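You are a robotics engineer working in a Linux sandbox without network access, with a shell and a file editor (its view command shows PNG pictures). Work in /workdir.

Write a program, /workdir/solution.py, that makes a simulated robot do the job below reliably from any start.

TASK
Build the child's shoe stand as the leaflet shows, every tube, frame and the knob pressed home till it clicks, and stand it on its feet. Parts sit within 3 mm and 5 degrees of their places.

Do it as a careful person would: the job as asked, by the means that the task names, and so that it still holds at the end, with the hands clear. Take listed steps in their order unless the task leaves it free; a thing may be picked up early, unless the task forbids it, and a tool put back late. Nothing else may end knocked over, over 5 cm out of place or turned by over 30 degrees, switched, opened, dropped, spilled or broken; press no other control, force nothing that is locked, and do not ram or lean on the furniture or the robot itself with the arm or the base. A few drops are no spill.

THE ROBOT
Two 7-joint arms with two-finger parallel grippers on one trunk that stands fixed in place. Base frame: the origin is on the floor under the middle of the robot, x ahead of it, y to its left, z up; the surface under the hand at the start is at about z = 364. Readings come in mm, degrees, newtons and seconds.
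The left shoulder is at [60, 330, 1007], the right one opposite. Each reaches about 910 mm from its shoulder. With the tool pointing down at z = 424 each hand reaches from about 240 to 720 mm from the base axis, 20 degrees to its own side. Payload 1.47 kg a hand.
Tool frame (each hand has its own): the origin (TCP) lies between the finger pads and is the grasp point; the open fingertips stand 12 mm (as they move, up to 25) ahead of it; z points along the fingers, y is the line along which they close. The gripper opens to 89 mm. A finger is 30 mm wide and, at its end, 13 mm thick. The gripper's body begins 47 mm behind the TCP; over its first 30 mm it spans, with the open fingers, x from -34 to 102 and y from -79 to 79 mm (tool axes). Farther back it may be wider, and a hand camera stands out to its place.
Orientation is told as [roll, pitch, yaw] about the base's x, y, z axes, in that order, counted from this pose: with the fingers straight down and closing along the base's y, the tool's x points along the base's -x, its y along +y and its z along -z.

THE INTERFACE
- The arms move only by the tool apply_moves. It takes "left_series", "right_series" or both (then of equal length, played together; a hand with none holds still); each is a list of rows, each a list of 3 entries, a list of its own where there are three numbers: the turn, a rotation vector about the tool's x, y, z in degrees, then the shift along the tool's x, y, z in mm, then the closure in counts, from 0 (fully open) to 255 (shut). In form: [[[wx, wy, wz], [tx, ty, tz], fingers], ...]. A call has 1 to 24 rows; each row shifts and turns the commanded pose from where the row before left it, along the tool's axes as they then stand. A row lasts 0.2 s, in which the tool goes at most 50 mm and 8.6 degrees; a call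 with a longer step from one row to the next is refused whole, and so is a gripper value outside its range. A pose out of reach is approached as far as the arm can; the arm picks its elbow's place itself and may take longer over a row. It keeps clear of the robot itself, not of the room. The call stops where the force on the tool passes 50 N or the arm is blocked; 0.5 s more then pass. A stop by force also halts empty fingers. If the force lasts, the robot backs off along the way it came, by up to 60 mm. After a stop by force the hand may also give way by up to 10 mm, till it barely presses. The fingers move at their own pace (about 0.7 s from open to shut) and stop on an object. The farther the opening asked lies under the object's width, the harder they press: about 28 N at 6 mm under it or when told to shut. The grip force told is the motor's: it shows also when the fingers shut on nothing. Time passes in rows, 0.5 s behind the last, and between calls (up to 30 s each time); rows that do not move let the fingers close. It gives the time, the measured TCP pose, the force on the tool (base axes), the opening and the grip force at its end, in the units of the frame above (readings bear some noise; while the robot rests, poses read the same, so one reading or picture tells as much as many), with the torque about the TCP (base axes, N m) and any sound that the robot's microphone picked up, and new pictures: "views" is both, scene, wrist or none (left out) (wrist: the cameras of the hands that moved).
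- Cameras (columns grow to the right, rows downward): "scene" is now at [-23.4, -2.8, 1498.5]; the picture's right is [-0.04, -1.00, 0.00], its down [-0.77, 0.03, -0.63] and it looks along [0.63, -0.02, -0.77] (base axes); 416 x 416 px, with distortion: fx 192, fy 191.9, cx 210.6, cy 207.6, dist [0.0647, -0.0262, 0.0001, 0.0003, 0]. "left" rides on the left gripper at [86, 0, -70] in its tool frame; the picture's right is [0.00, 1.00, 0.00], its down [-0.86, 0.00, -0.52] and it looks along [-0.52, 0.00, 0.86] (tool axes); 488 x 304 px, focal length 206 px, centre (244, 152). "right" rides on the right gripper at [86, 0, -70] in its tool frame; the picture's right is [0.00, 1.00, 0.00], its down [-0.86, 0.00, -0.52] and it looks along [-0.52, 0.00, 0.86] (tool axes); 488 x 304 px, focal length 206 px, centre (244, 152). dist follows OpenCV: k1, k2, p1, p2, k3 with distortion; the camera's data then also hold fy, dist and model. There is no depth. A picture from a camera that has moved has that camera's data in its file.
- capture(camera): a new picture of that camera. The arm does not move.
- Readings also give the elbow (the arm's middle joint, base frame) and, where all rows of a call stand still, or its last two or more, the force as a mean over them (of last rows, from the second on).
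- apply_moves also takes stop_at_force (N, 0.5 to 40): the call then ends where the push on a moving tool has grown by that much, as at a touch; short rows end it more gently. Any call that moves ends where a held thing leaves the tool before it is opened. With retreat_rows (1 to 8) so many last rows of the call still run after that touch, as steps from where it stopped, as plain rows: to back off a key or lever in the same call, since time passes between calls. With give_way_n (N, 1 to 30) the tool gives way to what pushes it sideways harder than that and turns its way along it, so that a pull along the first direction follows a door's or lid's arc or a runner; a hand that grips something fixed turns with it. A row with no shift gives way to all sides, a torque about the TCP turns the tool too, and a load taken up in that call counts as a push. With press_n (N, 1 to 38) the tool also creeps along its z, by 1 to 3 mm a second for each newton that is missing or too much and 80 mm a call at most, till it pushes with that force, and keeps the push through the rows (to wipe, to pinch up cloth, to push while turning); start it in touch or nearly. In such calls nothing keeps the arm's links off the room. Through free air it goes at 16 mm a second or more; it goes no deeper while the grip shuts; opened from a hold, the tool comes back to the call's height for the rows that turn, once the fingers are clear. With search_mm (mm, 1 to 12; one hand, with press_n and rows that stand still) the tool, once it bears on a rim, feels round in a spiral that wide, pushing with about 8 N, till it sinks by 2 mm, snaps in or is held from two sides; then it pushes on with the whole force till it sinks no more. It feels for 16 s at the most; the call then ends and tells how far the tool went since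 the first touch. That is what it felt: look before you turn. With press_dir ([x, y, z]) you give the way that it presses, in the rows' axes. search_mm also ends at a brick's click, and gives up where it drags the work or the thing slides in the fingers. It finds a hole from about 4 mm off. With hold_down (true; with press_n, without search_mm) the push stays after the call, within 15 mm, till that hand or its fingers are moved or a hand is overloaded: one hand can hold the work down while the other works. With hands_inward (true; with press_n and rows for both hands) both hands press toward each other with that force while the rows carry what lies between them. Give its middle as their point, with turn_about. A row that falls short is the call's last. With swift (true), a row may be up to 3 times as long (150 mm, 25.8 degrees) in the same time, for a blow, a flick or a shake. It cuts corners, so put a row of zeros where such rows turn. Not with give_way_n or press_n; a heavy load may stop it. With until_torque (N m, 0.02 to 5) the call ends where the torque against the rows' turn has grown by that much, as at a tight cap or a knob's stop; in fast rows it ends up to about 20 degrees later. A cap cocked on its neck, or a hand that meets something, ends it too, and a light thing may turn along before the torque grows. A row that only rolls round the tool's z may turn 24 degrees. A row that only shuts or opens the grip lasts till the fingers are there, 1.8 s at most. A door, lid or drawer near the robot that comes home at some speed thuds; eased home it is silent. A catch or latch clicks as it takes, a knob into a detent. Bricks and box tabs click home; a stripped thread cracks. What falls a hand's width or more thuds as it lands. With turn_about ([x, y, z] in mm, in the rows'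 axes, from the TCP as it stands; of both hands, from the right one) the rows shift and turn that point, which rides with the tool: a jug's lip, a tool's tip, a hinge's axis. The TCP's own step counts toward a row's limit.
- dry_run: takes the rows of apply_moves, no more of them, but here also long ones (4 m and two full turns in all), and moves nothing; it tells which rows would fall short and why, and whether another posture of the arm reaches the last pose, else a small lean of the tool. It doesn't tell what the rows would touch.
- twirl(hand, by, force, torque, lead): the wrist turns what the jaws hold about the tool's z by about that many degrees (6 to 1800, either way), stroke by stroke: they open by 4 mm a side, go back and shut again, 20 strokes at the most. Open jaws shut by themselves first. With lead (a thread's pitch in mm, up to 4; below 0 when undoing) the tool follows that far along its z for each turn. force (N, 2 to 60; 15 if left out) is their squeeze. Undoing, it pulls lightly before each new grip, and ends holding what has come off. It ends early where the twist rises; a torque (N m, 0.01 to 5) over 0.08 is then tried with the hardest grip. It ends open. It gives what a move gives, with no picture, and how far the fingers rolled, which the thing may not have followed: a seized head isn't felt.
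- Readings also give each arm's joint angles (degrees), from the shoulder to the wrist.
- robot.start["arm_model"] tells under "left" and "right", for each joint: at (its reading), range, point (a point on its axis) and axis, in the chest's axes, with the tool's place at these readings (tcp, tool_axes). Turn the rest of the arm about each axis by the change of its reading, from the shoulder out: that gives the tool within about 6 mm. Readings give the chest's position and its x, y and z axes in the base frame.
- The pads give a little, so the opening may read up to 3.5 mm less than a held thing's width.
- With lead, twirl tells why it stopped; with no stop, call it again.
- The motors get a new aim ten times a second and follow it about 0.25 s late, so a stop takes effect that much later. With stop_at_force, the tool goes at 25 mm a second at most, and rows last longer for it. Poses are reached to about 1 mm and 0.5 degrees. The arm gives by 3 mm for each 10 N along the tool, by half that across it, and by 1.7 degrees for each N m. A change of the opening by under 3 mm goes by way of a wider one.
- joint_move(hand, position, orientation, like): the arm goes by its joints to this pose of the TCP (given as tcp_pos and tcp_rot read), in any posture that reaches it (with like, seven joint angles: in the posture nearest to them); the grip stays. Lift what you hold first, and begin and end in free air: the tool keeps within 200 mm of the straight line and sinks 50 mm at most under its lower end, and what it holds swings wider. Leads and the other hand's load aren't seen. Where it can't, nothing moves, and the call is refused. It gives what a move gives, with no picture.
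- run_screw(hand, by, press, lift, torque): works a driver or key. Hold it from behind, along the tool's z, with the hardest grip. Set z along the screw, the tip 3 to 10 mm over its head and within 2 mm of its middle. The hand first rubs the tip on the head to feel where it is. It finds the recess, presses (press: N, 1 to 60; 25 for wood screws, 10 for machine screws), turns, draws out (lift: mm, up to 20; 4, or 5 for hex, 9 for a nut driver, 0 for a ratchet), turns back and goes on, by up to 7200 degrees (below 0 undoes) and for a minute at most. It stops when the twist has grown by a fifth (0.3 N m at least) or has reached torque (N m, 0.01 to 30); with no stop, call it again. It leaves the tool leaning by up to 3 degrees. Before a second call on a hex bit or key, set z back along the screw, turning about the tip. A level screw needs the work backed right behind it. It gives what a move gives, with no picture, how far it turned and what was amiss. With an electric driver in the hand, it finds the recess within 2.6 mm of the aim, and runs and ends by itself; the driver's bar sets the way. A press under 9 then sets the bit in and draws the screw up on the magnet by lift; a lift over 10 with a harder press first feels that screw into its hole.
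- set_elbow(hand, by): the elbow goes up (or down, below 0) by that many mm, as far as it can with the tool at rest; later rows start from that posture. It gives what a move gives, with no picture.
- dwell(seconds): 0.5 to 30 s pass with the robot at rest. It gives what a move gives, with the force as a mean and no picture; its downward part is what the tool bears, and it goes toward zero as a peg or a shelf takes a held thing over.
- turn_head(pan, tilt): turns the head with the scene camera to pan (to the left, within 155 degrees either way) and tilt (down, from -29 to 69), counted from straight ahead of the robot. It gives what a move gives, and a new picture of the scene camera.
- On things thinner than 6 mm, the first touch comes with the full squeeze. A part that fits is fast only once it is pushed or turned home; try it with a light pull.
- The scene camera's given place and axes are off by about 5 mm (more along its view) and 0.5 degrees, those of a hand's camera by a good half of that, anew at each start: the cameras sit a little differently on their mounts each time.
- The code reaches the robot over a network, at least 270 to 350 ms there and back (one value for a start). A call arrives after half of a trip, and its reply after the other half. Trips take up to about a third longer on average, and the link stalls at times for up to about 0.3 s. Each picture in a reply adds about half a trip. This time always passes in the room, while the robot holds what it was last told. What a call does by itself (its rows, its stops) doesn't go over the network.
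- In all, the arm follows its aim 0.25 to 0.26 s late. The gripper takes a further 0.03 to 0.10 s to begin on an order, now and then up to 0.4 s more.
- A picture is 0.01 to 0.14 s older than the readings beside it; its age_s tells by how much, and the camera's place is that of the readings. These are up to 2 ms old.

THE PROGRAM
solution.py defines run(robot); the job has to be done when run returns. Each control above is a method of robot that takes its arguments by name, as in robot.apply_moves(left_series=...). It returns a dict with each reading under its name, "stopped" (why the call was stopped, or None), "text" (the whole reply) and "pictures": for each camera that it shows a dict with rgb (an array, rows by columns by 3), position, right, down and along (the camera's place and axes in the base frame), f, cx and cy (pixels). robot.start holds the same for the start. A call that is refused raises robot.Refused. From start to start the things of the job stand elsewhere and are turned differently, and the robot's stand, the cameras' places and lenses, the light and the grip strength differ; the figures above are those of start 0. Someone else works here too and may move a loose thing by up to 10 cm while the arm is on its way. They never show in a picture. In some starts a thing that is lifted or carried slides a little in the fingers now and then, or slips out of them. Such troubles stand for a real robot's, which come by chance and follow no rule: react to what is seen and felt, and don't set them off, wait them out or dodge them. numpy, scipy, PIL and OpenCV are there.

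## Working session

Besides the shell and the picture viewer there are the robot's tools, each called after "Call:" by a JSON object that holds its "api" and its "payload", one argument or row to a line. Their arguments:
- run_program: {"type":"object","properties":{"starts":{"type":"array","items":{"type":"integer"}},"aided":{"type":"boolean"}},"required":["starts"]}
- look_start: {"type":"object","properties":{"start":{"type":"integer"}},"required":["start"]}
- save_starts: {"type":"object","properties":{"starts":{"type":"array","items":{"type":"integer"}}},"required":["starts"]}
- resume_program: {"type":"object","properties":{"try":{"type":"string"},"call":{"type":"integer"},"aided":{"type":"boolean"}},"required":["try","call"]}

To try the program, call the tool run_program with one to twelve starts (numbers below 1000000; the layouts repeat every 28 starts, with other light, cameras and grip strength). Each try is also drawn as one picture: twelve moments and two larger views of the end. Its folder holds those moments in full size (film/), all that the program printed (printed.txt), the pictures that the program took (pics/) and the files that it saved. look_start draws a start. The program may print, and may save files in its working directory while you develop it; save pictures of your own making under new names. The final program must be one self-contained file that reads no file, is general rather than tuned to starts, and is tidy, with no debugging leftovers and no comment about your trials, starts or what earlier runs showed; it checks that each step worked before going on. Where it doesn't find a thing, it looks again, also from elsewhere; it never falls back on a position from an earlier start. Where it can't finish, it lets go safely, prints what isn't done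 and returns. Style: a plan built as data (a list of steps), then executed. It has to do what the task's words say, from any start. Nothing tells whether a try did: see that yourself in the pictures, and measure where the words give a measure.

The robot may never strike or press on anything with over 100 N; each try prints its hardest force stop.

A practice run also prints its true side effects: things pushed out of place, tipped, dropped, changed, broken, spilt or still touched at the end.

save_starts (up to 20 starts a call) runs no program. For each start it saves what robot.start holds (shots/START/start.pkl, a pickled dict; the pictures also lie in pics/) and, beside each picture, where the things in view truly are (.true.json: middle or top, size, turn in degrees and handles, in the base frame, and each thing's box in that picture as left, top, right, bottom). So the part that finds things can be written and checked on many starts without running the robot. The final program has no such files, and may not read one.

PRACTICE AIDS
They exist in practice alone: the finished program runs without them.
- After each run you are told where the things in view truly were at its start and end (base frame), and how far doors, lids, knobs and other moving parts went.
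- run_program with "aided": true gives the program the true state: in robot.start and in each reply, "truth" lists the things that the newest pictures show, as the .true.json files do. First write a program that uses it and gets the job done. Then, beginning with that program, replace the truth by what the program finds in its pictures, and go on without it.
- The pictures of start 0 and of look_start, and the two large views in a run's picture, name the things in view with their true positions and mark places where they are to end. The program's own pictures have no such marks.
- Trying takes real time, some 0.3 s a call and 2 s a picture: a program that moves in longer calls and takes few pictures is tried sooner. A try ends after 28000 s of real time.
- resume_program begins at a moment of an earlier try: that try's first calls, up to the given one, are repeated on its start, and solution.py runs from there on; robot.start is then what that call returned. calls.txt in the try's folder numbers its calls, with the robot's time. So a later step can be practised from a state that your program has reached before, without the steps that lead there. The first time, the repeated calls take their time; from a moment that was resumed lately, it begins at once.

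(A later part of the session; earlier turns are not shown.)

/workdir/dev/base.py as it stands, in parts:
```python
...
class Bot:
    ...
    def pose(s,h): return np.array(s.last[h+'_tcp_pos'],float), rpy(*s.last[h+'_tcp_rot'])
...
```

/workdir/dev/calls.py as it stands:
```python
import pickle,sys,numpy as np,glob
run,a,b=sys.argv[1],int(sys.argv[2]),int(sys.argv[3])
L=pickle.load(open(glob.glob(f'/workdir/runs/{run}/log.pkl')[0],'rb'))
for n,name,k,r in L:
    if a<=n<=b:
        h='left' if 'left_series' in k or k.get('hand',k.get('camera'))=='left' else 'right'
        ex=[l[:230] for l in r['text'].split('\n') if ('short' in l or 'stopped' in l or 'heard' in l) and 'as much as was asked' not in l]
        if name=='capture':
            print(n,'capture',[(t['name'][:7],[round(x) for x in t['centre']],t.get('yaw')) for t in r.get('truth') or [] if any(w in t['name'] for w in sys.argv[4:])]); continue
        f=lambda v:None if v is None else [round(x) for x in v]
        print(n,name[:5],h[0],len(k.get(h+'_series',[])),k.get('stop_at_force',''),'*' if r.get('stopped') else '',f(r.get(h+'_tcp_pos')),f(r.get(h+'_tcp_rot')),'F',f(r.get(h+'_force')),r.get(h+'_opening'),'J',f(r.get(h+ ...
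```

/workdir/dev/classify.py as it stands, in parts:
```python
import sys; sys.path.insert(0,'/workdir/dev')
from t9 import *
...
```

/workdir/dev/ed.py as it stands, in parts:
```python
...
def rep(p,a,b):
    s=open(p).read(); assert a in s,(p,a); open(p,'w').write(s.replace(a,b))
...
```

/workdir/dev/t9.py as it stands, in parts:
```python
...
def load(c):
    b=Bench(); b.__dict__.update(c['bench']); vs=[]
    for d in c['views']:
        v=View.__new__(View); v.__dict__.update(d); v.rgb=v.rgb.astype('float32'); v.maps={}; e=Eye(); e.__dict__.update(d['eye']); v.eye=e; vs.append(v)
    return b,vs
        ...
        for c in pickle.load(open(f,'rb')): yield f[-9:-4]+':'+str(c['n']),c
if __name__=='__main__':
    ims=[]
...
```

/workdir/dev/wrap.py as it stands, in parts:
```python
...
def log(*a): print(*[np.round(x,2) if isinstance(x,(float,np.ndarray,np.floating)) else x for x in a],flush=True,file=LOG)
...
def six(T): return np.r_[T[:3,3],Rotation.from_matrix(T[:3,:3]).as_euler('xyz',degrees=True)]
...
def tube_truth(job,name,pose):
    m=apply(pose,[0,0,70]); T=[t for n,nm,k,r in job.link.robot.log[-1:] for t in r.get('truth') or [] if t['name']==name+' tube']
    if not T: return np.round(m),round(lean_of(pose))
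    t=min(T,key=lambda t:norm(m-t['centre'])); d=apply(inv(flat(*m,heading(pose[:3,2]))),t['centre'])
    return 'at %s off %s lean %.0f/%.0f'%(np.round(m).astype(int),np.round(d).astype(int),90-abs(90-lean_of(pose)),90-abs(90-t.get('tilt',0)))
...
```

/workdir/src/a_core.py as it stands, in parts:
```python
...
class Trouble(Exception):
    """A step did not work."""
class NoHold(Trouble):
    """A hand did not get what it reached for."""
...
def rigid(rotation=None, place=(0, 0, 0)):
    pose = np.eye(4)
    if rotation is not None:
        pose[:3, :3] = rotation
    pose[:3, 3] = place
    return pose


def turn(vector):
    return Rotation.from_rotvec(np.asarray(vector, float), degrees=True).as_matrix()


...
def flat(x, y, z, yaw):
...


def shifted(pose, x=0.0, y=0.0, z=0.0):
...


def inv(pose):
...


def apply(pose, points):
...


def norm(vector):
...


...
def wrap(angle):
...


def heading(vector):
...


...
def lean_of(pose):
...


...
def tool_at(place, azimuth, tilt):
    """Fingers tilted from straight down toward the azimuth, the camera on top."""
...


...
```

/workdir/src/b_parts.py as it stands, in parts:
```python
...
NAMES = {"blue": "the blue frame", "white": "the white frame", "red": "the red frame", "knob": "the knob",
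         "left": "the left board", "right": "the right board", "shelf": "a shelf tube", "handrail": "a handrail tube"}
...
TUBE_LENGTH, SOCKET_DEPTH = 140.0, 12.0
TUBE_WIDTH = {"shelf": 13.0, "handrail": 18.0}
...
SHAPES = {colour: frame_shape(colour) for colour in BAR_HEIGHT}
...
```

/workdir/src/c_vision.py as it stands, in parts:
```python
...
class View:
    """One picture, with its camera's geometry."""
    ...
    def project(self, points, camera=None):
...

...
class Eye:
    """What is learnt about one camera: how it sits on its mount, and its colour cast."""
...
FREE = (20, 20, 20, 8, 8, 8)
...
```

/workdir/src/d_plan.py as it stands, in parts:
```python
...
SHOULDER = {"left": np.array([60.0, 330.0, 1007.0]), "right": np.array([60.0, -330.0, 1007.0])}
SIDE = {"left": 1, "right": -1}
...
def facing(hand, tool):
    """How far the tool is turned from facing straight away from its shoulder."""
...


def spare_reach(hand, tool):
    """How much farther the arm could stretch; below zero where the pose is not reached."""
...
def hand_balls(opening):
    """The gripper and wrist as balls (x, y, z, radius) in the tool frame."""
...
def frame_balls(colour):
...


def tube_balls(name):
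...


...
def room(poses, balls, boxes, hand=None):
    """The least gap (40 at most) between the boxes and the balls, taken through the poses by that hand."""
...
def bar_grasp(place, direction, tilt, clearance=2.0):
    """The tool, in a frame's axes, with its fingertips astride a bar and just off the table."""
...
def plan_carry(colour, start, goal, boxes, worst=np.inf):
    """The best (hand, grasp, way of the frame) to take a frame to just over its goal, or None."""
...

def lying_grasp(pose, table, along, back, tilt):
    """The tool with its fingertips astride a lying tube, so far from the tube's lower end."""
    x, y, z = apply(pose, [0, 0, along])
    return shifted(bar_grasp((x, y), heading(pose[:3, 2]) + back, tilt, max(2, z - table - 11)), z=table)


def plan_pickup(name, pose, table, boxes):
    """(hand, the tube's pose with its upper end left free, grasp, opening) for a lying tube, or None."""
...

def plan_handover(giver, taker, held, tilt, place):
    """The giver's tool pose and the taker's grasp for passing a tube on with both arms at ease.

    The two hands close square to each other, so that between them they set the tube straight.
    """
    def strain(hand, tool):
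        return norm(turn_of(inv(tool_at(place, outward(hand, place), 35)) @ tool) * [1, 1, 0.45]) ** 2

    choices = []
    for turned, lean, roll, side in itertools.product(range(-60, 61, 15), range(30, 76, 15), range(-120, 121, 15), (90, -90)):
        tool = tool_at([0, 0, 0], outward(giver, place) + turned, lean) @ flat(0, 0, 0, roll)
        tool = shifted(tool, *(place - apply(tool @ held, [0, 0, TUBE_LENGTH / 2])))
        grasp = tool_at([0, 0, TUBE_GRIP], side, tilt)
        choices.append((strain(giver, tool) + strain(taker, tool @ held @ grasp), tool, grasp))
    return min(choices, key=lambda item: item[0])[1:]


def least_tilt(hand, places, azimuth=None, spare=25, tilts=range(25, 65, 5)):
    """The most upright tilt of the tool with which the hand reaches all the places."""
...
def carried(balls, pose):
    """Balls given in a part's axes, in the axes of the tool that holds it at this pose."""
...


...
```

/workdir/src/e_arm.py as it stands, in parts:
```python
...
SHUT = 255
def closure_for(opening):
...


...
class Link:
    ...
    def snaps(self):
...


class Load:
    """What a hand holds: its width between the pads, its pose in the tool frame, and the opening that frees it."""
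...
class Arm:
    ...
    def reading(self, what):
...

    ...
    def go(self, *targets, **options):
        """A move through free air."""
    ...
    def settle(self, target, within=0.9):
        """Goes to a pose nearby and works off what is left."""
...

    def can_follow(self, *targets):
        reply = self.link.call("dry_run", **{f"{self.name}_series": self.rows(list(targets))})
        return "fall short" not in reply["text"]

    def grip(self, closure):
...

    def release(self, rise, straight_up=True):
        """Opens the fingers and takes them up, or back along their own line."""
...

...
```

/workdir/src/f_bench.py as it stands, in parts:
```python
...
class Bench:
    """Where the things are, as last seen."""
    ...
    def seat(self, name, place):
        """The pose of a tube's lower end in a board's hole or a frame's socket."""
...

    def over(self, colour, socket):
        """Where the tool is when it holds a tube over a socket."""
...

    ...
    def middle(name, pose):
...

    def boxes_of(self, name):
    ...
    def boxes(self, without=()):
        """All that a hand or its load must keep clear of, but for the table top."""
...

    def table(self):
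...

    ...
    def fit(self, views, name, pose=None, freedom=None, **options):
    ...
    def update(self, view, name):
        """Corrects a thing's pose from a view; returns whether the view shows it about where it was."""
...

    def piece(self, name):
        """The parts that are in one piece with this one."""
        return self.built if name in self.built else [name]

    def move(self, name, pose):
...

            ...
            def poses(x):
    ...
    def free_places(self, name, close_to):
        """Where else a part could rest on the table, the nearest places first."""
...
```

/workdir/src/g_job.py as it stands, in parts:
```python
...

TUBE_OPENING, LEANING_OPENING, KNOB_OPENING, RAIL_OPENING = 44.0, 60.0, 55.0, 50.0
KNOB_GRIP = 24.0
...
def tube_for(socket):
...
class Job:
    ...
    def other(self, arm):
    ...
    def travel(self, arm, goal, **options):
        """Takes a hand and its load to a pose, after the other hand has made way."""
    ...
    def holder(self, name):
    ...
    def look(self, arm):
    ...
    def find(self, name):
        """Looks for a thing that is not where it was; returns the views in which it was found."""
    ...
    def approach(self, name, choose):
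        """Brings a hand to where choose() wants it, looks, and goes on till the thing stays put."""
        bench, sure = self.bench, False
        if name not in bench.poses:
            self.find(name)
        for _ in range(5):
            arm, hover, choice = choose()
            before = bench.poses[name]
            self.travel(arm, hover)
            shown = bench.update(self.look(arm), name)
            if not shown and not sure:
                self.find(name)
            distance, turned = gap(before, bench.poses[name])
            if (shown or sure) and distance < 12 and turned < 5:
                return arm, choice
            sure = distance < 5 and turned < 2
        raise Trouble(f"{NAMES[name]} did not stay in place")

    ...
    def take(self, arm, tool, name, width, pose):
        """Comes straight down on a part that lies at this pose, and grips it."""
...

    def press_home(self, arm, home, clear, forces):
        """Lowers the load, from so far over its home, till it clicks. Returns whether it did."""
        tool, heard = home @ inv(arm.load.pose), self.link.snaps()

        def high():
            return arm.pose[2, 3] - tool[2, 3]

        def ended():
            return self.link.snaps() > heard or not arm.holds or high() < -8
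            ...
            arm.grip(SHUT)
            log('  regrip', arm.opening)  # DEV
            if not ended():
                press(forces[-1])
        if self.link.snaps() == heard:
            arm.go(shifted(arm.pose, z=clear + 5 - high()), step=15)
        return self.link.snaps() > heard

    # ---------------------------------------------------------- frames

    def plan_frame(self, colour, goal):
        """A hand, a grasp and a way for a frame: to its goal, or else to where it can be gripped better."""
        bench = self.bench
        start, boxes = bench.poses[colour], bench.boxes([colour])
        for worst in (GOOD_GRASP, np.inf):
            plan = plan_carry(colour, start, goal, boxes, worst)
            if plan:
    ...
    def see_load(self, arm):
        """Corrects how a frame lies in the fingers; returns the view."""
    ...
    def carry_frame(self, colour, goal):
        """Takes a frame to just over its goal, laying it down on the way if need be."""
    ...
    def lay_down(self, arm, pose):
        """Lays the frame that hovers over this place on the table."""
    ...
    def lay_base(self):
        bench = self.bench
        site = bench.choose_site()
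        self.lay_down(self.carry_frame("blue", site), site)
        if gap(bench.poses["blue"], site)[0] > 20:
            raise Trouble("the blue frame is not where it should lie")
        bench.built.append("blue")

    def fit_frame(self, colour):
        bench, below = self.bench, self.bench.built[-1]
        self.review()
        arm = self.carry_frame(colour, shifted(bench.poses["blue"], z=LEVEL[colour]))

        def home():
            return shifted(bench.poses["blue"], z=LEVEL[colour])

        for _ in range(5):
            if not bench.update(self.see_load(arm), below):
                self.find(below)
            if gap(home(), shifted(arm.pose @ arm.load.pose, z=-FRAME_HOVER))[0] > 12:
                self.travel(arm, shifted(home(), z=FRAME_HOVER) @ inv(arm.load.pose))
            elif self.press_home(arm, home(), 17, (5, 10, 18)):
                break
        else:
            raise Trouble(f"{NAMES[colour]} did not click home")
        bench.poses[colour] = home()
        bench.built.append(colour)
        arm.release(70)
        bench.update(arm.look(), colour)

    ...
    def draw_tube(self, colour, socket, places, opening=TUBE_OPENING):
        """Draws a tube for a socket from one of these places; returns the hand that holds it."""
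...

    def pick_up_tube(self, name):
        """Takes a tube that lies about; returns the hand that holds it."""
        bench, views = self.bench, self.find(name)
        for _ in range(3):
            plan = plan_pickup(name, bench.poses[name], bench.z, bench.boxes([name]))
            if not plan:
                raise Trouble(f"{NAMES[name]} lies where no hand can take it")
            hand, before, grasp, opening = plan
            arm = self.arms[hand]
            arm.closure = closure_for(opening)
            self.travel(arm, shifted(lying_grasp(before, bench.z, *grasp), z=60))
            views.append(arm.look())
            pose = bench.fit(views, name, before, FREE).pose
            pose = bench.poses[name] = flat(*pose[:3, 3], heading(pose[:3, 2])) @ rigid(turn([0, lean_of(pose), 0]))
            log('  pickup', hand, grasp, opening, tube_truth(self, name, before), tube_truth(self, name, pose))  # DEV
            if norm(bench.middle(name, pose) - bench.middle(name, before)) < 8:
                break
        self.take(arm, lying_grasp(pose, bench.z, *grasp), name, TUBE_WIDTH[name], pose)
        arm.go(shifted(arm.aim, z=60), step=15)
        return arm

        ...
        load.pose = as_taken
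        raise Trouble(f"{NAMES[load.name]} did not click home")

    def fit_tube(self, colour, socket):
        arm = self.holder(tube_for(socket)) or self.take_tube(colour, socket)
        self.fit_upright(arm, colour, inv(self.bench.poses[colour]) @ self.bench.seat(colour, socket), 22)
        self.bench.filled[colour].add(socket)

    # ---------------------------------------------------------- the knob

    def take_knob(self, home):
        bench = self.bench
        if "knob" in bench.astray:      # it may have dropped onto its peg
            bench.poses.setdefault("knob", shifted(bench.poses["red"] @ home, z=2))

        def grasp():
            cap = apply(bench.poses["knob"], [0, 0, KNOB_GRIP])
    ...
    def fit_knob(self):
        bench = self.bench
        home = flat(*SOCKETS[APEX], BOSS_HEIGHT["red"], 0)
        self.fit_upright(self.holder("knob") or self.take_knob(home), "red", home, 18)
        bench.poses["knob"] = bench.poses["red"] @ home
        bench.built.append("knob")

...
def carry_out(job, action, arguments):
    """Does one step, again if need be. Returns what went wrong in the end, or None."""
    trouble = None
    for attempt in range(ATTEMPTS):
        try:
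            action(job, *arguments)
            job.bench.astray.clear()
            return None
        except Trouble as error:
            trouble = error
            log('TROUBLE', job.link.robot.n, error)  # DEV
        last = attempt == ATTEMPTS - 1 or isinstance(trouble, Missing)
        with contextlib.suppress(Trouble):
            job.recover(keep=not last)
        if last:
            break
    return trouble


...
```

```bash
cd /workdir; cat > dev/lying.py <<'E'
import sys; sys.path.insert(0,'/workdir/dev')
from t9 import *
def uniq(T):
    out=[]
    for t in T:
        if not any(t['name']==u['name'] and norm(np.subtract(t['centre'],u['centre']))<3 for u in out): out.append(t)
    return out
def tube_pose(b,name,t):
    c=[flat(*t['centre'],t['yaw']+90+s)@rigid(turn([0,t['tilt'],0]))@flat(0,0,-70,0) for s in (0,180)]
    return max(c,key=lambda p:room([p],tube_balls(name),[*b.boxes([name]),b.table()]))
def lying_cases():
    for f in sorted(glob.glob('/workdir/runs/025*/out.pkl')):
        prev=[]
        for o in pickle.load(open(f,'rb')):
            b=Bench(); b.__dict__.update(o['bench']); T=[t for t in uniq(o['truth']) if o['name'] in t['name']]
            new=[t for t in T if t['tilt']>30 and t['centre'][2]>700 and all(norm(np.subtract(p['centre'],t['centre']))>8 for p in prev)]
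            prev+=new
            for t in new:
                if o['name']!='knob': yield f[-12:-8]+':'+str(o['n0']),b,o['name'],tube_pose(b,o['name'],t)
if __name__=='__main__':
    for tag,b,name,p in lying_cases():
        t0=time.time(); r=plan_pickup(name,p,b.z,b.boxes([name]))
        print(tag,name[:5],np.round(apply(p,[[0,0,0],[0,0,140]])).astype(int).tolist(),'%.0f'%room([p],tube_balls(name),[*b.boxes([name]),b.table()]),r and (r[0],r[2],r[3]), '' if r else 'w/o red: %s'%bool(plan_pickup(name,p,b.z,b.boxes([name,'red']))),'%.1fs'%(time.time()-t0))
E
python dev/lying.py
```

```text
2800:215 shelf [[636, 44, 746], [624, -94, 764]] 1 ('right', (6, 0, 55), 29.0)  0.4s
2800:243 shelf [[727, -259, 747], [745, -397, 747]] 0 ('right', (22, 0, 15), 29.0)  0.2s
2801:188 shelf [[777, 214, 747], [649, 160, 747]] 0 ('left', (54, 0, 15), 29.0)  0.1s
2804:177 shelf [[719, -193, 746], [833, -115, 766]] 1 ('right', (6, 0, 45), 29.0)  0.3s
2804:229 shelf [[675, -176, 746], [557, -236, 794]] 2 ('right', (46, 0, 15), 29.0)  0.1s
2805:241 shelf [[659, -137, 773], [645, -277, 773]] -1 ('right', (46, 0, 0), 29.0)  0.2s
2807:224 shelf [[712, -16, 760], [836, 48, 760]] 1 None w/o red: False 1.4s
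2807:253 shelf [[756, -107, 747], [886, -157, 747]] 0 None w/o red: False 1.0s
2807:281 shelf [[662, -282, 773], [698, -146, 773]] -1 ('right', (14, 0, 15), 19.0)  1.1s
2812:210 shelf [[631, -100, 764], [631, 38, 746]] 0 None w/o red: False 3.1s
2815:145 shelf [[756, -220, 764], [744, -80, 764]] -0 ('right', (46, 0, 15), 29.0)  0.1s
2815:204 shelf [[510, -56, 747], [640, -108, 747]] 0 ('left', (22, 0, 15), 29.0)  0.2s
2816:148 shelf [[795, 1, 746], [717, -113, 766]] -8 None w/o red: False 0.9s
2816:176 shelf [[785, -49, 746], [887, 47, 746]] -3 None w/o red: False 0.7s
2816:226 shelf [[633, -86, 760], [625, -224, 782]] 0 ('right', (22, 0, 15), 29.0)  0.1s
2816:253 handr [[694, -360, 776], [690, -220, 776]] -0 ('right', (54, 0, 30), 27.0)  0.7s
2818:155 shelf [[697, -89, 747], [811, -169, 747]] 0 None w/o red: False 1.7s
2818:184 shelf [[637, -156, 746], [677, -24, 772]] -6 ('right', (46, 0, 45), 29.0)  0.2s
2818:240 shelf [[675, -316, 773], [545, -304, 825]] -2 ('right', (46, 0, 15), 29.0)  0.1s
2818:266 handr [[529, -369, 776], [669, -369, 776]] -0 ('right', (38, 0, 15), 34.0)  0.1s
```

```bash
cd /workdir; cat > dev/lying2.py <<'E'
from lying import *
def options(name,pose,table,boxes):
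    out=[]
    for hand,(e,end),along,back,tilt in itertools.product(SIDE,enumerate((pose,pose@rigid(turn([180,0,0]),[0,0,TUBE_LENGTH]))),range(6,71,16),(0,20,-20,40,-40,60,-60,180,160,-160,140,-140,120,-120),(0,15,30,45,55,65,72)):
        tool=lying_grasp(end,table,along,back,tilt)
        if spare_reach(hand,tool)<5: continue
        psi=np.radians(abs(wrap(2*back))/2); op=TUBE_WIDTH[name]/np.cos(psi)+(30 if tilt<20 else 16)*np.tan(psi)+9
        for way in ('up','back'):
            tools=[shifted(tool,z=z) if way=='up' else tool@flat(0,0,-z,0) for z in (0,20,40,60)]
            r=room(tools,hand_balls(op),boxes,hand)
            if r>-1 and spare_reach(hand,tools[-1])>5: out.append((round(np.degrees(psi)),way=='back',tilt,hand,e,along,back,round(r)))
    return sorted(out)
for tag,b,name,p in lying_cases():
    if plan_pickup(name,p,b.z,b.boxes([name])): continue
    o=options(name,p,b.z,b.boxes([name])); print(tag,np.round(apply(p,[[0,0,0],[0,0,140]])).astype(int).tolist(),len(o)); 
    for x in o[:4]: print('    ',x)
E
cd dev; python lying2.py
```

```text
2807:224 [[712, -16, 760], [836, 48, 760]] 0
2807:253 [[756, -107, 747], [886, -157, 747]] 49
     (20, False, 45, 'right', 1, 6, -160, 6)
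     (20, False, 55, 'right', 1, 6, -160, 6)
     (20, False, 55, 'right', 1, 22, -160, 1)
     (20, True, 45, 'right', 1, 6, -160, 6)
2812:210 [[631, -100, 764], [631, 38, 746]] 20
     (20, False, 55, 'right', 0, 6, -20, 9)
     (20, False, 65, 'right', 0, 22, -20, 1)
     (20, True, 55, 'right', 0, 6, -20, 9)
     (20, True, 65, 'right', 0, 22, -20, 1)
2816:148 [[795, 1, 746], [717, -113, 766]] 5
     (20, False, 65, 'right', 1, 6, -20, 2)
     (20, True, 55, 'right', 1, 6, -20, -1)
     (20, True, 65, 'right', 1, 22, -20, 1)
     (40, True, 72, 'left', 1, 6, -40, 1)
2816:176 [[785, -49, 746], [887, 47, 746]] 0
2818:155 [[697, -89, 747], [811, -169, 747]] 54
     (20, False, 15, 'right', 1, 22, -160, 5)
     (20, False, 30, 'right', 1, 6, -160, 11)
     (20, False, 30, 'right', 1, 22, -160, 2)
     (20, False, 45, 'right', 1, 6, -160, 0)
```

```bash
cd /workdir; grep -B6 -A3 "^  search" runs/025_start2801/log.txt runs/025_start2815/log.txt | cut -d- -f2- | cut -c1-210; n=$(grep -B3 "^  search" runs/025_start2801/log.txt | grep -o "# [0-9]*" | tail -1 | cut -c3-); python dev/calls.py 025_start2801 $((n-3)) $((n+4)) blue white | cut -c1-420
```

```text
  took shelf 13.1 [-0.11 -0.15 -0.08  0.05  0.1  -0.11]
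   see white 300 0.74 [ 0.82 -0.33  0.37]
DROP shelf call 226 row 0 of 7
  press 10 [ 0.13 -0.27 22.23] [ 0.  -0.1 -1.1] 13.1 0
   # 228 ['heard: snap']
   # 228 STOP stopped in row 3 (right hand): it sank and bears again, or is held from two sides; the commanded pose is now the measured one
0.7  0.3 -0.6] 1 : it sank and bears again, or i
   see right 168 0.95 [ 0.82 -0.64  0.11]
  took handrail 17.9 [-0.32  0.26  0.15  0.07  0.1  -0.37]
DROP handrail call 251 row 3 of 10
-
  took shelf 12.5 [-1.22 -0.16 -1.04  0.14 -0.1  -0.06]
   see white 150 0.81 [-0.77 -0.32  0.32]
DROP shelf call 185 row 1 of 8
  press 10 [ 0.07 -0.56 20.71] [0.6 0.  0.9] 12.5 0
   # 188 ['heard: snap']
   # 188 STOP stopped in row 3 (right hand): it sank and bears again, or is held from two sides; the commanded pose is now the measured one
0.3  1.9] 1 : it sank and bears again, or i
   see right 135 1.0 [ 0.12 -0.12  0.14]
  took shelf 12.6 [ 0.62 -0.1   0.03 -0.07  0.1   0.15]
DROP shelf call 212 row 5 of 12
225 apply r 2   [627, -71, 1042] [0, 25, -155] F [0, 0, -1] 13.1 J [24, 10, 0, 101, 0, 44, 0]
226 apply r 7   [627, -71, 1042] [0, 25, -155] F [0, -1, 1] 13.1 J [24, 10, 0, 101, 0, 44, 0]
227 dwell r 0   [627, -71, 1042] [0, 25, -155] F [0, 0, -1] 13.1 J [24, 10, 0, 101, 0, 44, 0]
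228 apply r 3  * [627, -70, 1041] [0, 25, -156] F [-1, 0, -1] 13.1 J [24, 10, 1, 102, 0, 43, 0] heard: snap stopped in row 3 (right hand): it sank and bears again, or is held from two sides; the commanded pose is now the measured one
229 apply r 1   [627, -70, 1041] [0, 25, -156] F [0, 1, 0] 44.6 J [24, 10, 1, 102, 0, 43, 0]
230 apply r 2   [627, -71, 1086] [0, 25, -156] F [0, 0, 0] 44.6 J [24, 9, 1, 95, 0, 50, 0]
231 apply r 12   [471, -478, 1100] [0, 20, 160] F [1, 0, -1] 44.6 J [1, -25, -17, 125, -10, 60, 8]
232 dry_r r 3   None None F None None J None
```

```bash
cd /workdir; cat > dev/knobpics.py <<'E'
from lying import *
ims=[]
for f in sorted(glob.glob('/workdir/runs/025*/out.pkl')):
    O=pickle.load(open(f,'rb'))
    if not O or O[-1]['name']!='knob': continue
    o=O[-1]; t=[t for t in o['truth'] if 'knob' in t['name']]
    if not t or t[0]['centre'][2]<700: continue
    print(f,t[0])
    L=pickle.load(open(f[:-7]+'log.pkl','rb')); row=[]
    for n,nm,k,r in L:
        if nm=='capture' and n>o['n0']:
            v=View(r['pictures'][k['camera']],Eye()); tt=[x for x in r.get('truth') or [] if 'knob' in x['name']]
            if tt:
                p=v.project(np.array([tt[0]['centre']]))[0].astype(int); im=np.pad(v.rgb.astype('uint8'),((60,60),(60,60),(0,0)))[p[1]+25:p[1]+95,p[0]+25:p[0]+95]
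                if im.shape==(70,70,3): row.append(cv2.resize(im,None,fx=3,fy=3,interpolation=cv2.INTER_CUBIC))
    row=row[-5:]; ims.append(np.hstack(row+[row[0]*0]*(5-len(row))))
cv2.imwrite('/tmp/a.png',np.vstack(ims)[...,::-1])
E
cd dev; python knobpics.py
```

```text
/workdir/runs/025_start2800/out.pkl {'name': 'hanging knob', 'centre': [614.0, -333.0, 779.0], 'size': [28.0, 28.0, 30.0], 'yaw': -29.0, 'tilt': 79, 'foot_top_z': [762.0, 796.0]}
/workdir/runs/025_start2801/out.pkl {'name': 'hanging knob', 'centre': [615.0, -205.0, 779.0], 'size': [28.0, 28.0, 30.0], 'yaw': 82.0, 'tilt': 79, 'foot_top_z': [762.0, 796.0]}
/workdir/runs/025_start2807/out.pkl {'name': 'hanging knob', 'centre': [630.0, -227.0, 779.0], 'size': [28.0, 28.0, 30.0], 'yaw': 21.0, 'tilt': 79, 'foot_top_z': [762.0, 796.0]}
/workdir/runs/025_start2812/out.pkl {'name': 'hanging knob', 'centre': [604.0, -228.0, 782.0], 'size': [28.0, 28.0, 30.0], 'yaw': -118.0, 'tilt': 0, 'foot_top_z': [767.0, 797.0]}
/workdir/runs/025_start2818/out.pkl {'name': 'hanging knob', 'centre': [593.0, -249.0, 779.0], 'size': [28.0, 28.0, 30.0], 'yaw': 26.0, 'tilt': 79, 'foot_top_z': [757.0, 801.0]}
```

View /tmp/a.png

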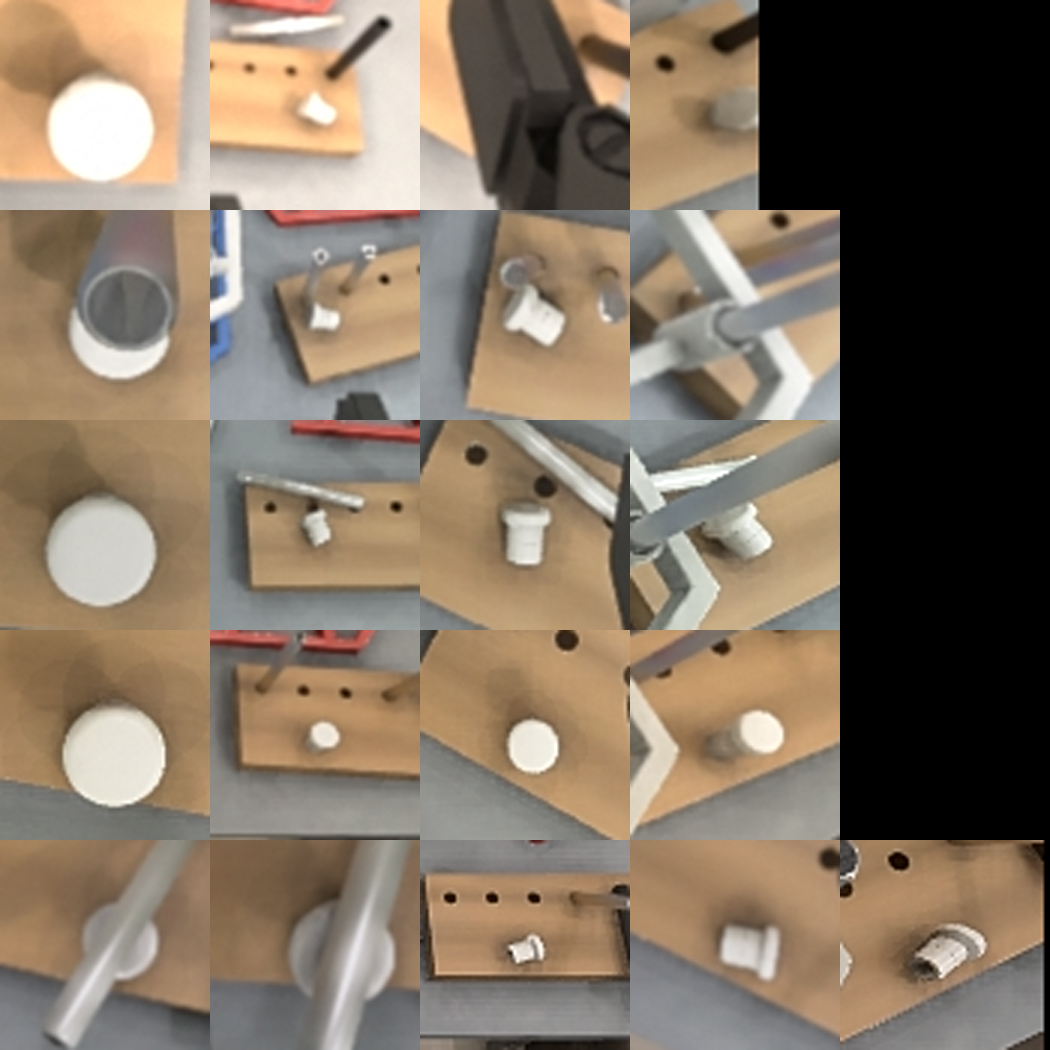

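```bash
cd /workdir; cp -r src bak/src_025; cat > dev/hh.py <<'E'
from t9 import *
def clear(held,grasp,op):
    a=hand_balls(13); out=99
    for back in (0,30,60):
        b=carried(hand_balls(op),held@grasp@flat(0,0,-back,0))
        d=np.linalg.norm(a[:,None,:3]-b[None,:,:3],axis=2)-a[:,None,3]-b[None,:,3]; out=min(out,d.min())
    return round(out)
lying=SHAPES['shelf'].lying
for op in (60,85):
  for along,back,tilt in [(70,0,0),(70,0,15),(54,0,0),(54,0,15),(38,0,0),(38,0,15),(22,0,15),(6,0,0),(6,0,55),(6,0,65),(54,0,45),(70,180,0),(6,180,30),(6,180,45),(6,180,55),(22,180,45),(6,180,65),(38,180,30)]:
    held=inv(lying_grasp(lying,0,along,back,tilt))@lying
    print(op,along,back,tilt,[clear(held,tool_at([0,0,126],90,t),op) for t in (25,35,45,55)])
for t0 in (25,35):
    held=inv(tool_at([0,0,126],0,t0))@rigid(turn([180,0,0]),[0,0,140-12])
    print('upright',t0,[clear(held,tool_at([0,0,126],90,t),85) for t in (25,35,45,55)])
    for g,tk in (('left','right'),('right','left')):
        offer,grasp=plan_handover(g,tk,held,25,np.array([590,0,1170])); T=offer@held@grasp
        print(np.round(offer[:3,3]),np.round(offer[:3,2],2),np.round(offer[:3,0],2),spare_reach(g,offer),'|',np.round(T[:3,3]),np.round(T[:3,2],2),np.round(T[:3,0],2),spare_reach(tk,T))
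E
cd dev; python hh.py; grep -h "handover" ../runs/02[0-4]*/log.txt | cut -c1-200 | tail -12
```

```text
60 70 0 0 [11, 13, 15, 16]
60 70 0 15 [18, 17, 17, 18]
60 54 0 0 [14, 14, 15, 16]
60 54 0 15 [32, 32, 32, 33]
60 38 0 0 [20, 20, 20, 19]
60 38 0 15 [48, 48, 48, 48]
60 22 0 15 [53, 54, 54, 54]
60 6 0 0 [30, 30, 31, 31]
60 6 0 55 [81, 81, 81, 83]
60 6 0 65 [85, 85, 86, 87]
60 54 0 45 [32, 32, 32, 33]
60 70 180 0 [16, 15, 15, 16]
60 6 180 30 [41, 41, 42, 43]
60 6 180 45 [16, 16, 17, 18]
60 6 180 55 [-3, -2, -2, -1]
60 22 180 45 [8, 8, 8, 9]
60 6 180 65 [-25, -24, -24, -23]
60 38 180 30 [23, 23, 23, 24]
85 70 0 0 [-1, 1, 3, 6]
85 70 0 15 [21, 20, 20, 21]
85 54 0 0 [2, 3, 4, 5]
85 54 0 15 [31, 31, 31, 30]
85 38 0 0 [10, 10, 9, 9]
85 38 0 15 [38, 38, 38, 38]
85 22 0 15 [41, 42, 42, 43]
85 6 0 0 [18, 18, 19, 20]
85 6 0 55 [84, 84, 84, 85]
85 6 0 65 [88, 88, 88, 89]
85 54 0 45 [38, 38, 38, 39]
85 70 180 0 [19, 18, 18, 18]
85 6 180 30 [33, 33, 33, 35]
85 6 180 45 [7, 7, 7, 9]
85 6 180 55 [-12, -12, -11, -11]
85 22 180 45 [-4, -3, -3, -2]
85 6 180 65 [-34, -33, -32, -31]
85 38 180 30 [12, 12, 12, 13]
upright 25 [84, 84, 84, 85]
[ 617.   62. 1172.] [-0.03 -0.97 -0.26] [ 0.87  0.1  -0.48] 103.44564004495169 | [ 568.  -51. 1168.] [0.57 0.73 0.38] [ 0.28 -0.61  0.75] 292.7161942973535
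[ 617.  -62. 1172.] [-0.03  0.97 -0.26] [ 0.87 -0.1  -0.48] 103.44564004495169 | [ 568.   51. 1168.] [ 0.57 -0.73  0.38] [0.28 0.61 0.75] 292.7161942973536
upright 35 [83, 83, 84, 85]
[ 610.   65. 1166.] [ 0.22 -0.94 -0.26] [ 0.81  0.32 -0.48] 105.92630431520433 | [ 574.  -54. 1174.] [0.49 0.82 0.29] [ 0.37 -0.5   0.79] 278.8601781134026
[ 610.  -65. 1166.] [ 0.22  0.94 -0.26] [ 0.81 -0.32 -0.48] 105.92630431520425 | [ 574.   54. 1174.] [ 0.49 -0.82  0.29] [0.37 0.5  0.79] 278.8601781134027
  handover 12.8 12.6 [-0.07 -0.43  0.86 -0.22  0.07  0.31] [-0.9  0.9 -0.3] [-60.3, 52.1, 100.7, 120.9, -32.4, 4.2, -20.2] [1.1, 15.0, 11.0, 79.9, 56.2, 75.6, -13.1]
  handover 13.1 12.4 [-0.79  2.53 -0.55  0.19  0.07  0.46] [ 2.2 -3.  -0.3] [-72.0, 32.5, 105.9, 122.6, -43.3, 10.4, -4.2] [7.1, 6.1, 10.4, 86.4, 42.3, 63.4, -26.1]
  handover 12.9 12.7 [ 0.89 -1.44  1.31  0.52  0.21  0.08] [1.4 2.8 0.5] [-115.6, 9.7, 139.5, 120.2, 90.6, 34.3, -109.3] [-8.1, 10.1, 27.1, 83.3, 41.1, 64.3, -9.2]
  handover 12.8 12.8 [-0.51 -0.03 -0.21  0.23  0.08  0.07] [ 0.   0.2 -0.2] [-61.7, 48.0, 102.5, 121.7, -17.4, 3.4, -31.0] [1.5, 14.7, 13.2, 76.5, 46.5, 74.7, -10.3]
  handover 12.4 12.8 [-2.05 -0.86  0.86  0.2   0.03 -0.16] [-2.2  1.6  1.1] [-120.6, 7.4, 144.9, 117.3, 88.9, 34.1, -104.9] [2.1, 14.0, 16.9, 74.4, 37.2, 72.9, -6.7]
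  handover 12.9 13.0 [ 1.21 -0.8  -0.64  0.21  0.25  0.33] [0.6 1.9 0.5] [-17.0, -7.5, 36.9, 111.2, 66.8, 42.3, -79.7] [15.8, 14.1, -3.3, 74.9, 48.0, 76.3, -11.0]
  handover 12.7 12.6 [-0.55  0.91 -0.    0.2   0.29 -0.22] [-0.2  0.2  0.3] [-71.4, 40.5, 108.1, 120.3, -12.5, 20.5, -30.3] [-1.7, 15.3, 18.0, 75.6, 44.4, 73.9, -9.1]
  handover 12.6 12.8 [1.18 0.64 0.29 0.27 0.36 0.05] [-1.   1.8 -1.1] [-65.5, 60.1, 103.0, 124.5, -49.3, 7.7, -9.3] [0.6, 16.5, 9.8, 80.6, 62.2, 77.2, -14.7]
  handover 13.0 12.9 [ 0.27  0.34  2.44 -0.02  0.34  0.29] [-0.6  0.2 -0.4] [-66.5, 35.7, 104.7, 117.5, -49.8, 16.4, 1.1] [9.9, 9.4, 5.3, 83.5, 49.2, 67.6, -27.8]
  handover 12.7 12.8 [ 0.25 -1.75 -0.85 -0.07 -0.09 -0.08] [ 2.2  2.3 -0.2] [-5.3, -7.8, 34.7, 114.9, 58.7, 20.7, -76.9] [8.3, 3.2, 16.2, 86.9, 23.8, 56.8, -16.5]
  handover 12.8 12.6 [-0.21 -1.1   0.13  0.31 -0.01 -0.04] [ 1.6 -0.5 -0.3] [-16.9, -9.1, 34.3, 121.4, 98.0, 44.7, -108.6] [8.7, 15.8, 8.5, 70.8, 38.6, 75.7, -6.8]
  handover 12.7 12.8 [-0.29 -1.46 -0.16  0.36  0.05 -0.  ] [1.7 1.9 0.8] [4.6, -5.6, 17.3, 111.4, 63.8, 39.6, -78.7] [4.4, 14.7, 10.9, 74.9, 44.1, 75.0, -9.6]
```

```bash
cd /workdir; cat dev/ed.py; cat > /tmp/e1.py <<'E'
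import sys; sys.path.insert(0,'/workdir/dev')
from ed import *
# ---- plan: skewed pinches
s=open(D).read()
a=s.index('def lying_grasp'); b=s.index('def plan_handover')
s=s[:a]+'''END_OVER_END = rigid(turn([180, 0, 0]), [0, 0, TUBE_LENGTH])


def lying_grasp(pose, table, along, skew, back, tilt):
    """The tool with its fingertips astride a lying tube, so far from the tube's lower end, and the
    tube's pose when the pads, which come down askew to it, have turned it their way."""
    place = apply(pose, [0, 0, along])
    pinched = flat(*place, skew) @ shifted(pose, *-place)
    tool = bar_grasp(place[:2], heading(pinched[:3, 2]) + back, tilt, max(2, place[2] - table - 11))
    return shifted(tool, z=table), pinched


def plan_pickup(name, pose, table, boxes):
    """(hand, the tube's pose with its upper end left free, grasp, opening) for a lying tube, or None."""
    attitudes = [(0, tilt) for tilt in (0, 15, 30, 45, 55, 65)] + [(180, tilt) for tilt in (0, 30, 45)]
    for askew, play, needed in ((0, 16, 2), (0, 9, 0), (20, 18, 0), (0, 6, -3), (35, 26, 0), (20, 14, -3)):
        choices, opening = [], TUBE_WIDTH[name] + play
        for hand, end, along, skew, (back, tilt) in itertools.product(
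                SIDE, (pose, pose @ END_OVER_END), range(6, 71, 8), {askew, -askew}, attitudes):
            tool = lying_grasp(end, table, along, skew, back, tilt)[0]
            spare = min(spare_reach(hand, tool), spare_reach(hand, shifted(tool, z=60)))
            if spare > 5 and (along < 25 or not back or not tilt):
                cost = 0.4 * abs(tilt - 10) + 0.2 * back + 0.2 * abs(along - 55) + 0.2 * abs(facing(hand, tool)) \\
                    + 0.03 * abs(tool[1, 3] - SHOULDER[hand][1]) + max(0, 30 - spare)
                choices.append((cost, hand, end, (along, skew, back, tilt), tool))
        for _, hand, end, grasp, tool in sorted(choices, key=lambda item: item[0]):
            if room([shifted(tool, z=z) for z in (0, 20, 40, 60)], hand_balls(opening), boxes, hand) > needed:
                return hand, end, grasp, opening
    return None


'''+s[b:]
open(D,'w').write(s)

s=open(J).read()
a=s.index('    def press_home'); b=s.index('    # ---------------------------------------------------------- frames')
s=s[:a]+'''    def press_home(self, arm, home, clear, forces, feel):
        """Lowers the load, from so far over its home, till it clicks. Returns whether it did."""
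        tool, heard = home @ inv(arm.load.pose), self.link.snaps()

        def high():
            return arm.pose[2, 3] - tool[2, 3]

        def ended():
            return self.link.snaps() > heard or not arm.holds or high() < -7

        def press(force):
            arm.press(high() + 4 + force, force)
            log('  press', force, arm.pose[:3, 3] - tool[:3, 3], arm.force, arm.opening, self.link.snaps() - heard)  # DEV

        arm.settle(shifted(tool, z=clear))
        for force in forces:
            press(force)
            on_rim = not ended() and high() > 4
            if on_rim and feel:
                arm.feel_round()
                log('  search', arm.pose[:3, 3] - tool[:3, 3], arm.force, self.link.snaps() - heard)  # DEV
            if on_rim or ended():
                break
        else:                                   # it is in, but has slid in the fingers: a new grip sets that right
            arm.grip(closure_for(arm.load.width + 10))
            arm.move(shifted(tool, z=max(high(), 3)), step=5)
            arm.grip(SHUT)
            log('  regrip', arm.opening)  # DEV
            if not ended():
                press(forces[-1])
        if self.link.snaps() > heard:
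            return True
        missed = high() < -7
        arm.go(shifted(arm.pose, z=clear + 5 - high()), step=15)
        if missed:
            raise Trouble(f"{NAMES[arm.load.name]} went past its place")
        return False

'''+s[b:]
s=s.replace('''        for _ in range(5):
            if not bench.update(self.see_load(arm), below):''','''        for attempt in range(5):
            if not bench.update(self.see_load(arm), below):''')
s=s.replace('self.press_home(arm, home(), 17, (5, 10, 18)):','self.press_home(arm, home(), 17, (5, 10, 18), feel=attempt > 0):')
a=s.index('    def pick_up_tube'); b=s.index('    # ---------------------------------------------------------- the knob')
s=s[:a]+'''    def make_room(self, name):
        """Lays a loose frame elsewhere, if that lets a hand get at a lying tube."""
        bench = self.bench
        for colour in (colour for colour in FRAMES if colour in bench.poses and colour not in bench.built):
            start, boxes = bench.poses[colour], bench.boxes([colour])
            if plan_pickup(name, bench.poses[name], bench.z, bench.boxes([name, colour])):
                away = (place for place in bench.free_places(colour, start)
                        if room([place], frame_balls(colour), bench.boxes_of(name)) > 30)
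                for place in itertools.islice(away, 60):
                    if plan_carry(colour, start, place, boxes):
                        return self.lay_down(self.carry_frame(colour, place), place)
        raise Trouble(f"{NAMES[name]} lies where no hand can take it")

    def pick_up_tube(self, name):
        """Takes a tube that lies about; returns the hand that holds it."""
        bench, views = self.bench, self.find(name)
        for _ in range(4):
            plan = plan_pickup(name, bench.poses[name], bench.z, bench.boxes([name]))
            if not plan:
                self.make_room(name)
                views = self.find(name)
                continue
            hand, before, grasp, opening = plan
            arm = self.arms[hand]
            arm.closure = closure_for(opening)
            self.travel(arm, shifted(lying_grasp(before, bench.z, *grasp)[0], z=60))
            views.append(arm.look())
            pose = bench.fit(views, name, before, FREE).pose
            pose = bench.poses[name] = flat(*pose[:3, 3], heading(pose[:3, 2])) @ rigid(turn([0, lean_of(pose), 0]))
            log('  pickup', hand, grasp, opening, tube_truth(self, name, before), tube_truth(self, name, pose))  # DEV
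            if norm(bench.middle(name, pose) - bench.middle(name, before)) < 8:
                tool, pinched = lying_grasp(pose, bench.z, *grasp)
                self.take(arm, tool, name, TUBE_WIDTH[name], pinched)
                arm.go(shifted(arm.aim, z=60), step=15)
                return arm
        raise Trouble(f"{NAMES[name]} did not stay in place")

    def hand_over(self, giver, held, opening, over):
        """Passes a tube, by its free upper end, to the other hand, which is to take it over this place."""
        bench, load, taker = self.bench, giver.load, self.other(giver)
        offer, grasp = plan_handover(giver.name, taker.name, held, least_tilt(taker.name, [over]) or 55,
                                     np.array([590, 0, bench.z + 430]))
        self.travel(giver, offer)
        tool = giver.pose @ held @ grasp
        taker.closure = closure_for(opening)
        taker.go(tool @ flat(0, 0, -70, 0))
        taker.go(tool, step=10)
        taker.settle(tool)
        taker.grip(SHUT)
        off = (inv(taker.pose) @ giver.pose @ held @ grasp)[:3, 3] * [1, 0, 1]
        taker.load = Load(load.name, load.width, shifted(inv(grasp), *off), TUBE_OPENING)
        log('  handover', taker.opening, giver.opening, six(inv(tool) @ taker.pose), taker.force, giver.reading("joint angles"), taker.reading("joint angles"))  # DEV
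        if not taker.holds:
            taker.release(70, straight_up=False)
            raise NoHold(f"the {taker.name} hand did not get hold of {NAMES[load.name]}")
        giver.release(70, straight_up=False)
        bench.poses.pop(load.name, None)
        return taker

    def set_straight(self, arm, colour, socket):
        """Passes a tube that may have slid or turned to the other hand, and feels how far it then stands out."""
        bench = self.bench
        arm = self.hand_over(arm, arm.load.pose @ END_OVER_END @ flat(0, 0, -10, 0), WIDE_OPENING, bench.over(colour, socket))

        def on_rim():
            return shifted(self.spun(arm, bench.seat(colour, socket)), x=-10, z=SOCKET_DEPTH)

        self.approach(colour, lambda: (arm, shifted(on_rim(), z=45) @ inv(arm.load.pose), None))
        if not arm.press(70, 3):
            raise Trouble(f"the end of {NAMES[arm.load.name]} was not felt")
        log('  gauge', (arm.pose @ arm.load.pose)[2, 3] - on_rim()[2, 3], arm.force)  # DEV
        arm.load.pose = arm.load.pose @ flat(0, 0, on_rim()[2, 3] - (arm.pose @ arm.load.pose)[2, 3], 0)
        arm.go(shifted(arm.aim, z=30), step=15)
        return arm

    def take_tube(self, colour, socket):
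        """Takes a new tube; or one that was lost, which may have dropped into its hole or its socket."""
        bench, name = self.bench, tube_for(socket)
        if name not in bench.astray:
            return self.draw_tube(colour, socket, [(board, place) for board in SIDE
                                                   for place, there in bench.stock[board].items() if there == name])
        if name not in bench.poses:
            for place, opening in ((self.last_hole, TUBE_OPENING), ((colour, socket), LEANING_OPENING)):
                with contextlib.suppress(NoHold):
                    return self.draw_tube(colour, socket, [place], opening)
        arm = self.pick_up_tube(name)
        return self.hand_over(arm, arm.load.pose, LEANING_OPENING, bench.over(colour, socket))

    def spun(self, arm, pose):
        """An upright pose of the load, spun about its axis so that the hand has reach and room."""
        load, boxes = arm.load, self.bench.boxes([arm.load.name])
        spin = -facing(arm.name, pose @ inv(load.pose))
        return max((pose @ flat(0, 0, 0, spin + turned) for turned in (0, 15, -15, 30, -30)),
                   key=lambda pose: min(4, spare_reach(arm.name, pose @ inv(load.pose)),
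                                        room([pose @ inv(load.pose)], hand_balls(load.opening), boxes, arm.name)))

    def fit_upright(self, arm, colour, home, clear, swivels):
        """Presses a held tube or the knob home at a place on a frame, and lets go.

        The swivels are guesses, tried in turn, at how far it has turned between the pads.
        """
        load, as_taken = arm.load, arm.load.pose

        def aim():
            return self.spun(arm, self.bench.poses[colour] @ home)

        for attempt, swivel in enumerate(swivels):
            load.pose = rigid(turn([0, swivel, 0])) @ as_taken
            self.approach(colour, lambda: (arm, shifted(aim(), z=clear + 25) @ inv(load.pose), None))
            if self.press_home(arm, aim(), clear, (10, 20), feel=attempt > 0):
                return arm.release(45, straight_up=lean_of(arm.aim) > 115)
        load.pose = as_taken
        raise Trouble(f"{NAMES[load.name]} did not click home")

    def fit_tube(self, colour, socket):
        bench, name = self.bench, tube_for(socket)
        arm = self.holder(name)
        arm = self.set_straight(arm, colour, socket) if arm else self.take_tube(colour, socket)
        self.fit_upright(arm, colour, inv(bench.poses[colour]) @ bench.seat(colour, socket), 22, (0, 0))
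        bench.filled[colour].add(socket)
        del bench.astray[name]

'''+s[b:]
s=s.replace('self.take_knob(home), "red", home, 18)','self.take_knob(home), "red", home, 18, (0, 0, 3, -3, 6, -6, 9, -9))')
s=s.replace('TUBE_OPENING, LEANING_OPENING, KNOB_OPENING, RAIL_OPENING = 44.0, 60.0, 55.0, 50.0','TUBE_OPENING, LEANING_OPENING, WIDE_OPENING, KNOB_OPENING, RAIL_OPENING = 44.0, 60.0, 86.0, 55.0, 50.0')
s=s.replace('''            job.bench.astray.clear()
''','')
s=s.replace('''        bench.built.append("blue")''','''        bench.add_built("blue")''').replace('bench.built.append(colour)','bench.add_built(colour)').replace('bench.built.append("knob")','bench.add_built("knob")')
open(J,'w').write(s)
rep(B,'''    def piece(self, name):''','''    def add_built(self, name):
        self.built.append(name)
        self.astray.pop(name, None)

    def piece(self, name):''')
rep(E,'''    def can_follow(''','''    def feel_round(self):
        """Feels in a spiral for the hole on whose rim the load bears, and pushes it in."""
        self.move(self.aim, rest=2, press_n=12, search_mm=7, press_dir=(-self.aim[2, :3]).tolist())
        self.aim = self.pose

    def can_follow(''')
E
python /tmp/e1.py; cd dev; python lying.py
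```

```text
def sub(p,a,b,new):
    s=open(p).read(); i=s.index(a); j=s.index(b,i) if b else len(s); open(p,'w').write(s[:i]+new+s[j:])
def rep(p,a,b):
    s=open(p).read(); assert a in s,(p,a); open(p,'w').write(s.replace(a,b))
A,P,V,D,E,B,J=['/workdir/src/'+n+'.py' for n in 'a_core b_parts c_vision d_plan e_arm f_bench g_job'.split()]
2800:215 shelf [[636, 44, 746], [624, -94, 764]] 1 ('right', (6, 0, 0, 55), 29.0)  0.6s
2800:243 shelf [[727, -259, 747], [745, -397, 747]] 0 ('right', (22, 0, 0, 15), 29.0)  0.2s
2801:188 shelf [[777, 214, 747], [649, 160, 747]] 0 ('left', (54, 0, 0, 15), 29.0)  0.1s
2804:177 shelf [[719, -193, 746], [833, -115, 766]] 1 ('right', (6, 0, 0, 45), 29.0)  0.3s
2804:229 shelf [[675, -176, 746], [557, -236, 794]] 2 ('right', (46, 0, 0, 15), 29.0)  0.2s
2805:241 shelf [[659, -137, 773], [645, -277, 773]] -1 ('right', (46, 0, 0, 0), 29.0)  0.3s
2807:224 shelf [[712, -16, 760], [836, 48, 760]] 1 None w/o red: False 7.3s
2807:253 shelf [[756, -107, 747], [886, -157, 747]] 0 ('right', (14, 20, 180, 45), 31.0)  1.4s
2807:281 shelf [[662, -282, 773], [698, -146, 773]] -1 ('right', (6, 0, 180, 30), 22.0)  1.2s
2812:210 shelf [[631, -100, 764], [631, 38, 746]] 0 ('right', (14, -20, 0, 55), 31.0)  2.6s
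2815:145 shelf [[756, -220, 764], [744, -80, 764]] -0 ('right', (46, 0, 0, 15), 29.0)  0.2s
2815:204 shelf [[510, -56, 747], [640, -108, 747]] 0 ('left', (22, 0, 0, 15), 29.0)  0.3s
2816:148 shelf [[795, 1, 746], [717, -113, 766]] -8 ('right', (6, -20, 0, 65), 31.0)  1.3s
2816:176 shelf [[785, -49, 746], [887, 47, 746]] -3 None w/o red: False 4.5s
2816:226 shelf [[633, -86, 760], [625, -224, 782]] 0 ('right', (22, 0, 0, 15), 29.0)  0.2s
2816:253 handr [[694, -360, 776], [690, -220, 776]] -0 ('right', (54, 0, 0, 30), 27.0)  1.0s
2818:155 shelf [[697, -89, 747], [811, -169, 747]] 0 ('right', (22, 20, 180, 30), 31.0)  2.0s
2818:184 shelf [[637, -156, 746], [677, -24, 772]] -6 ('right', (46, 0, 0, 45), 29.0)  0.3s
2818:240 shelf [[675, -316, 773], [545, -304, 825]] -2 ('right', (46, 0, 0, 15), 29.0)  0.2s
2818:266 handr [[529, -369, 776], [669, -369, 776]] -0 ('right', (38, 0, 0, 15), 34.0)  0.2s
```

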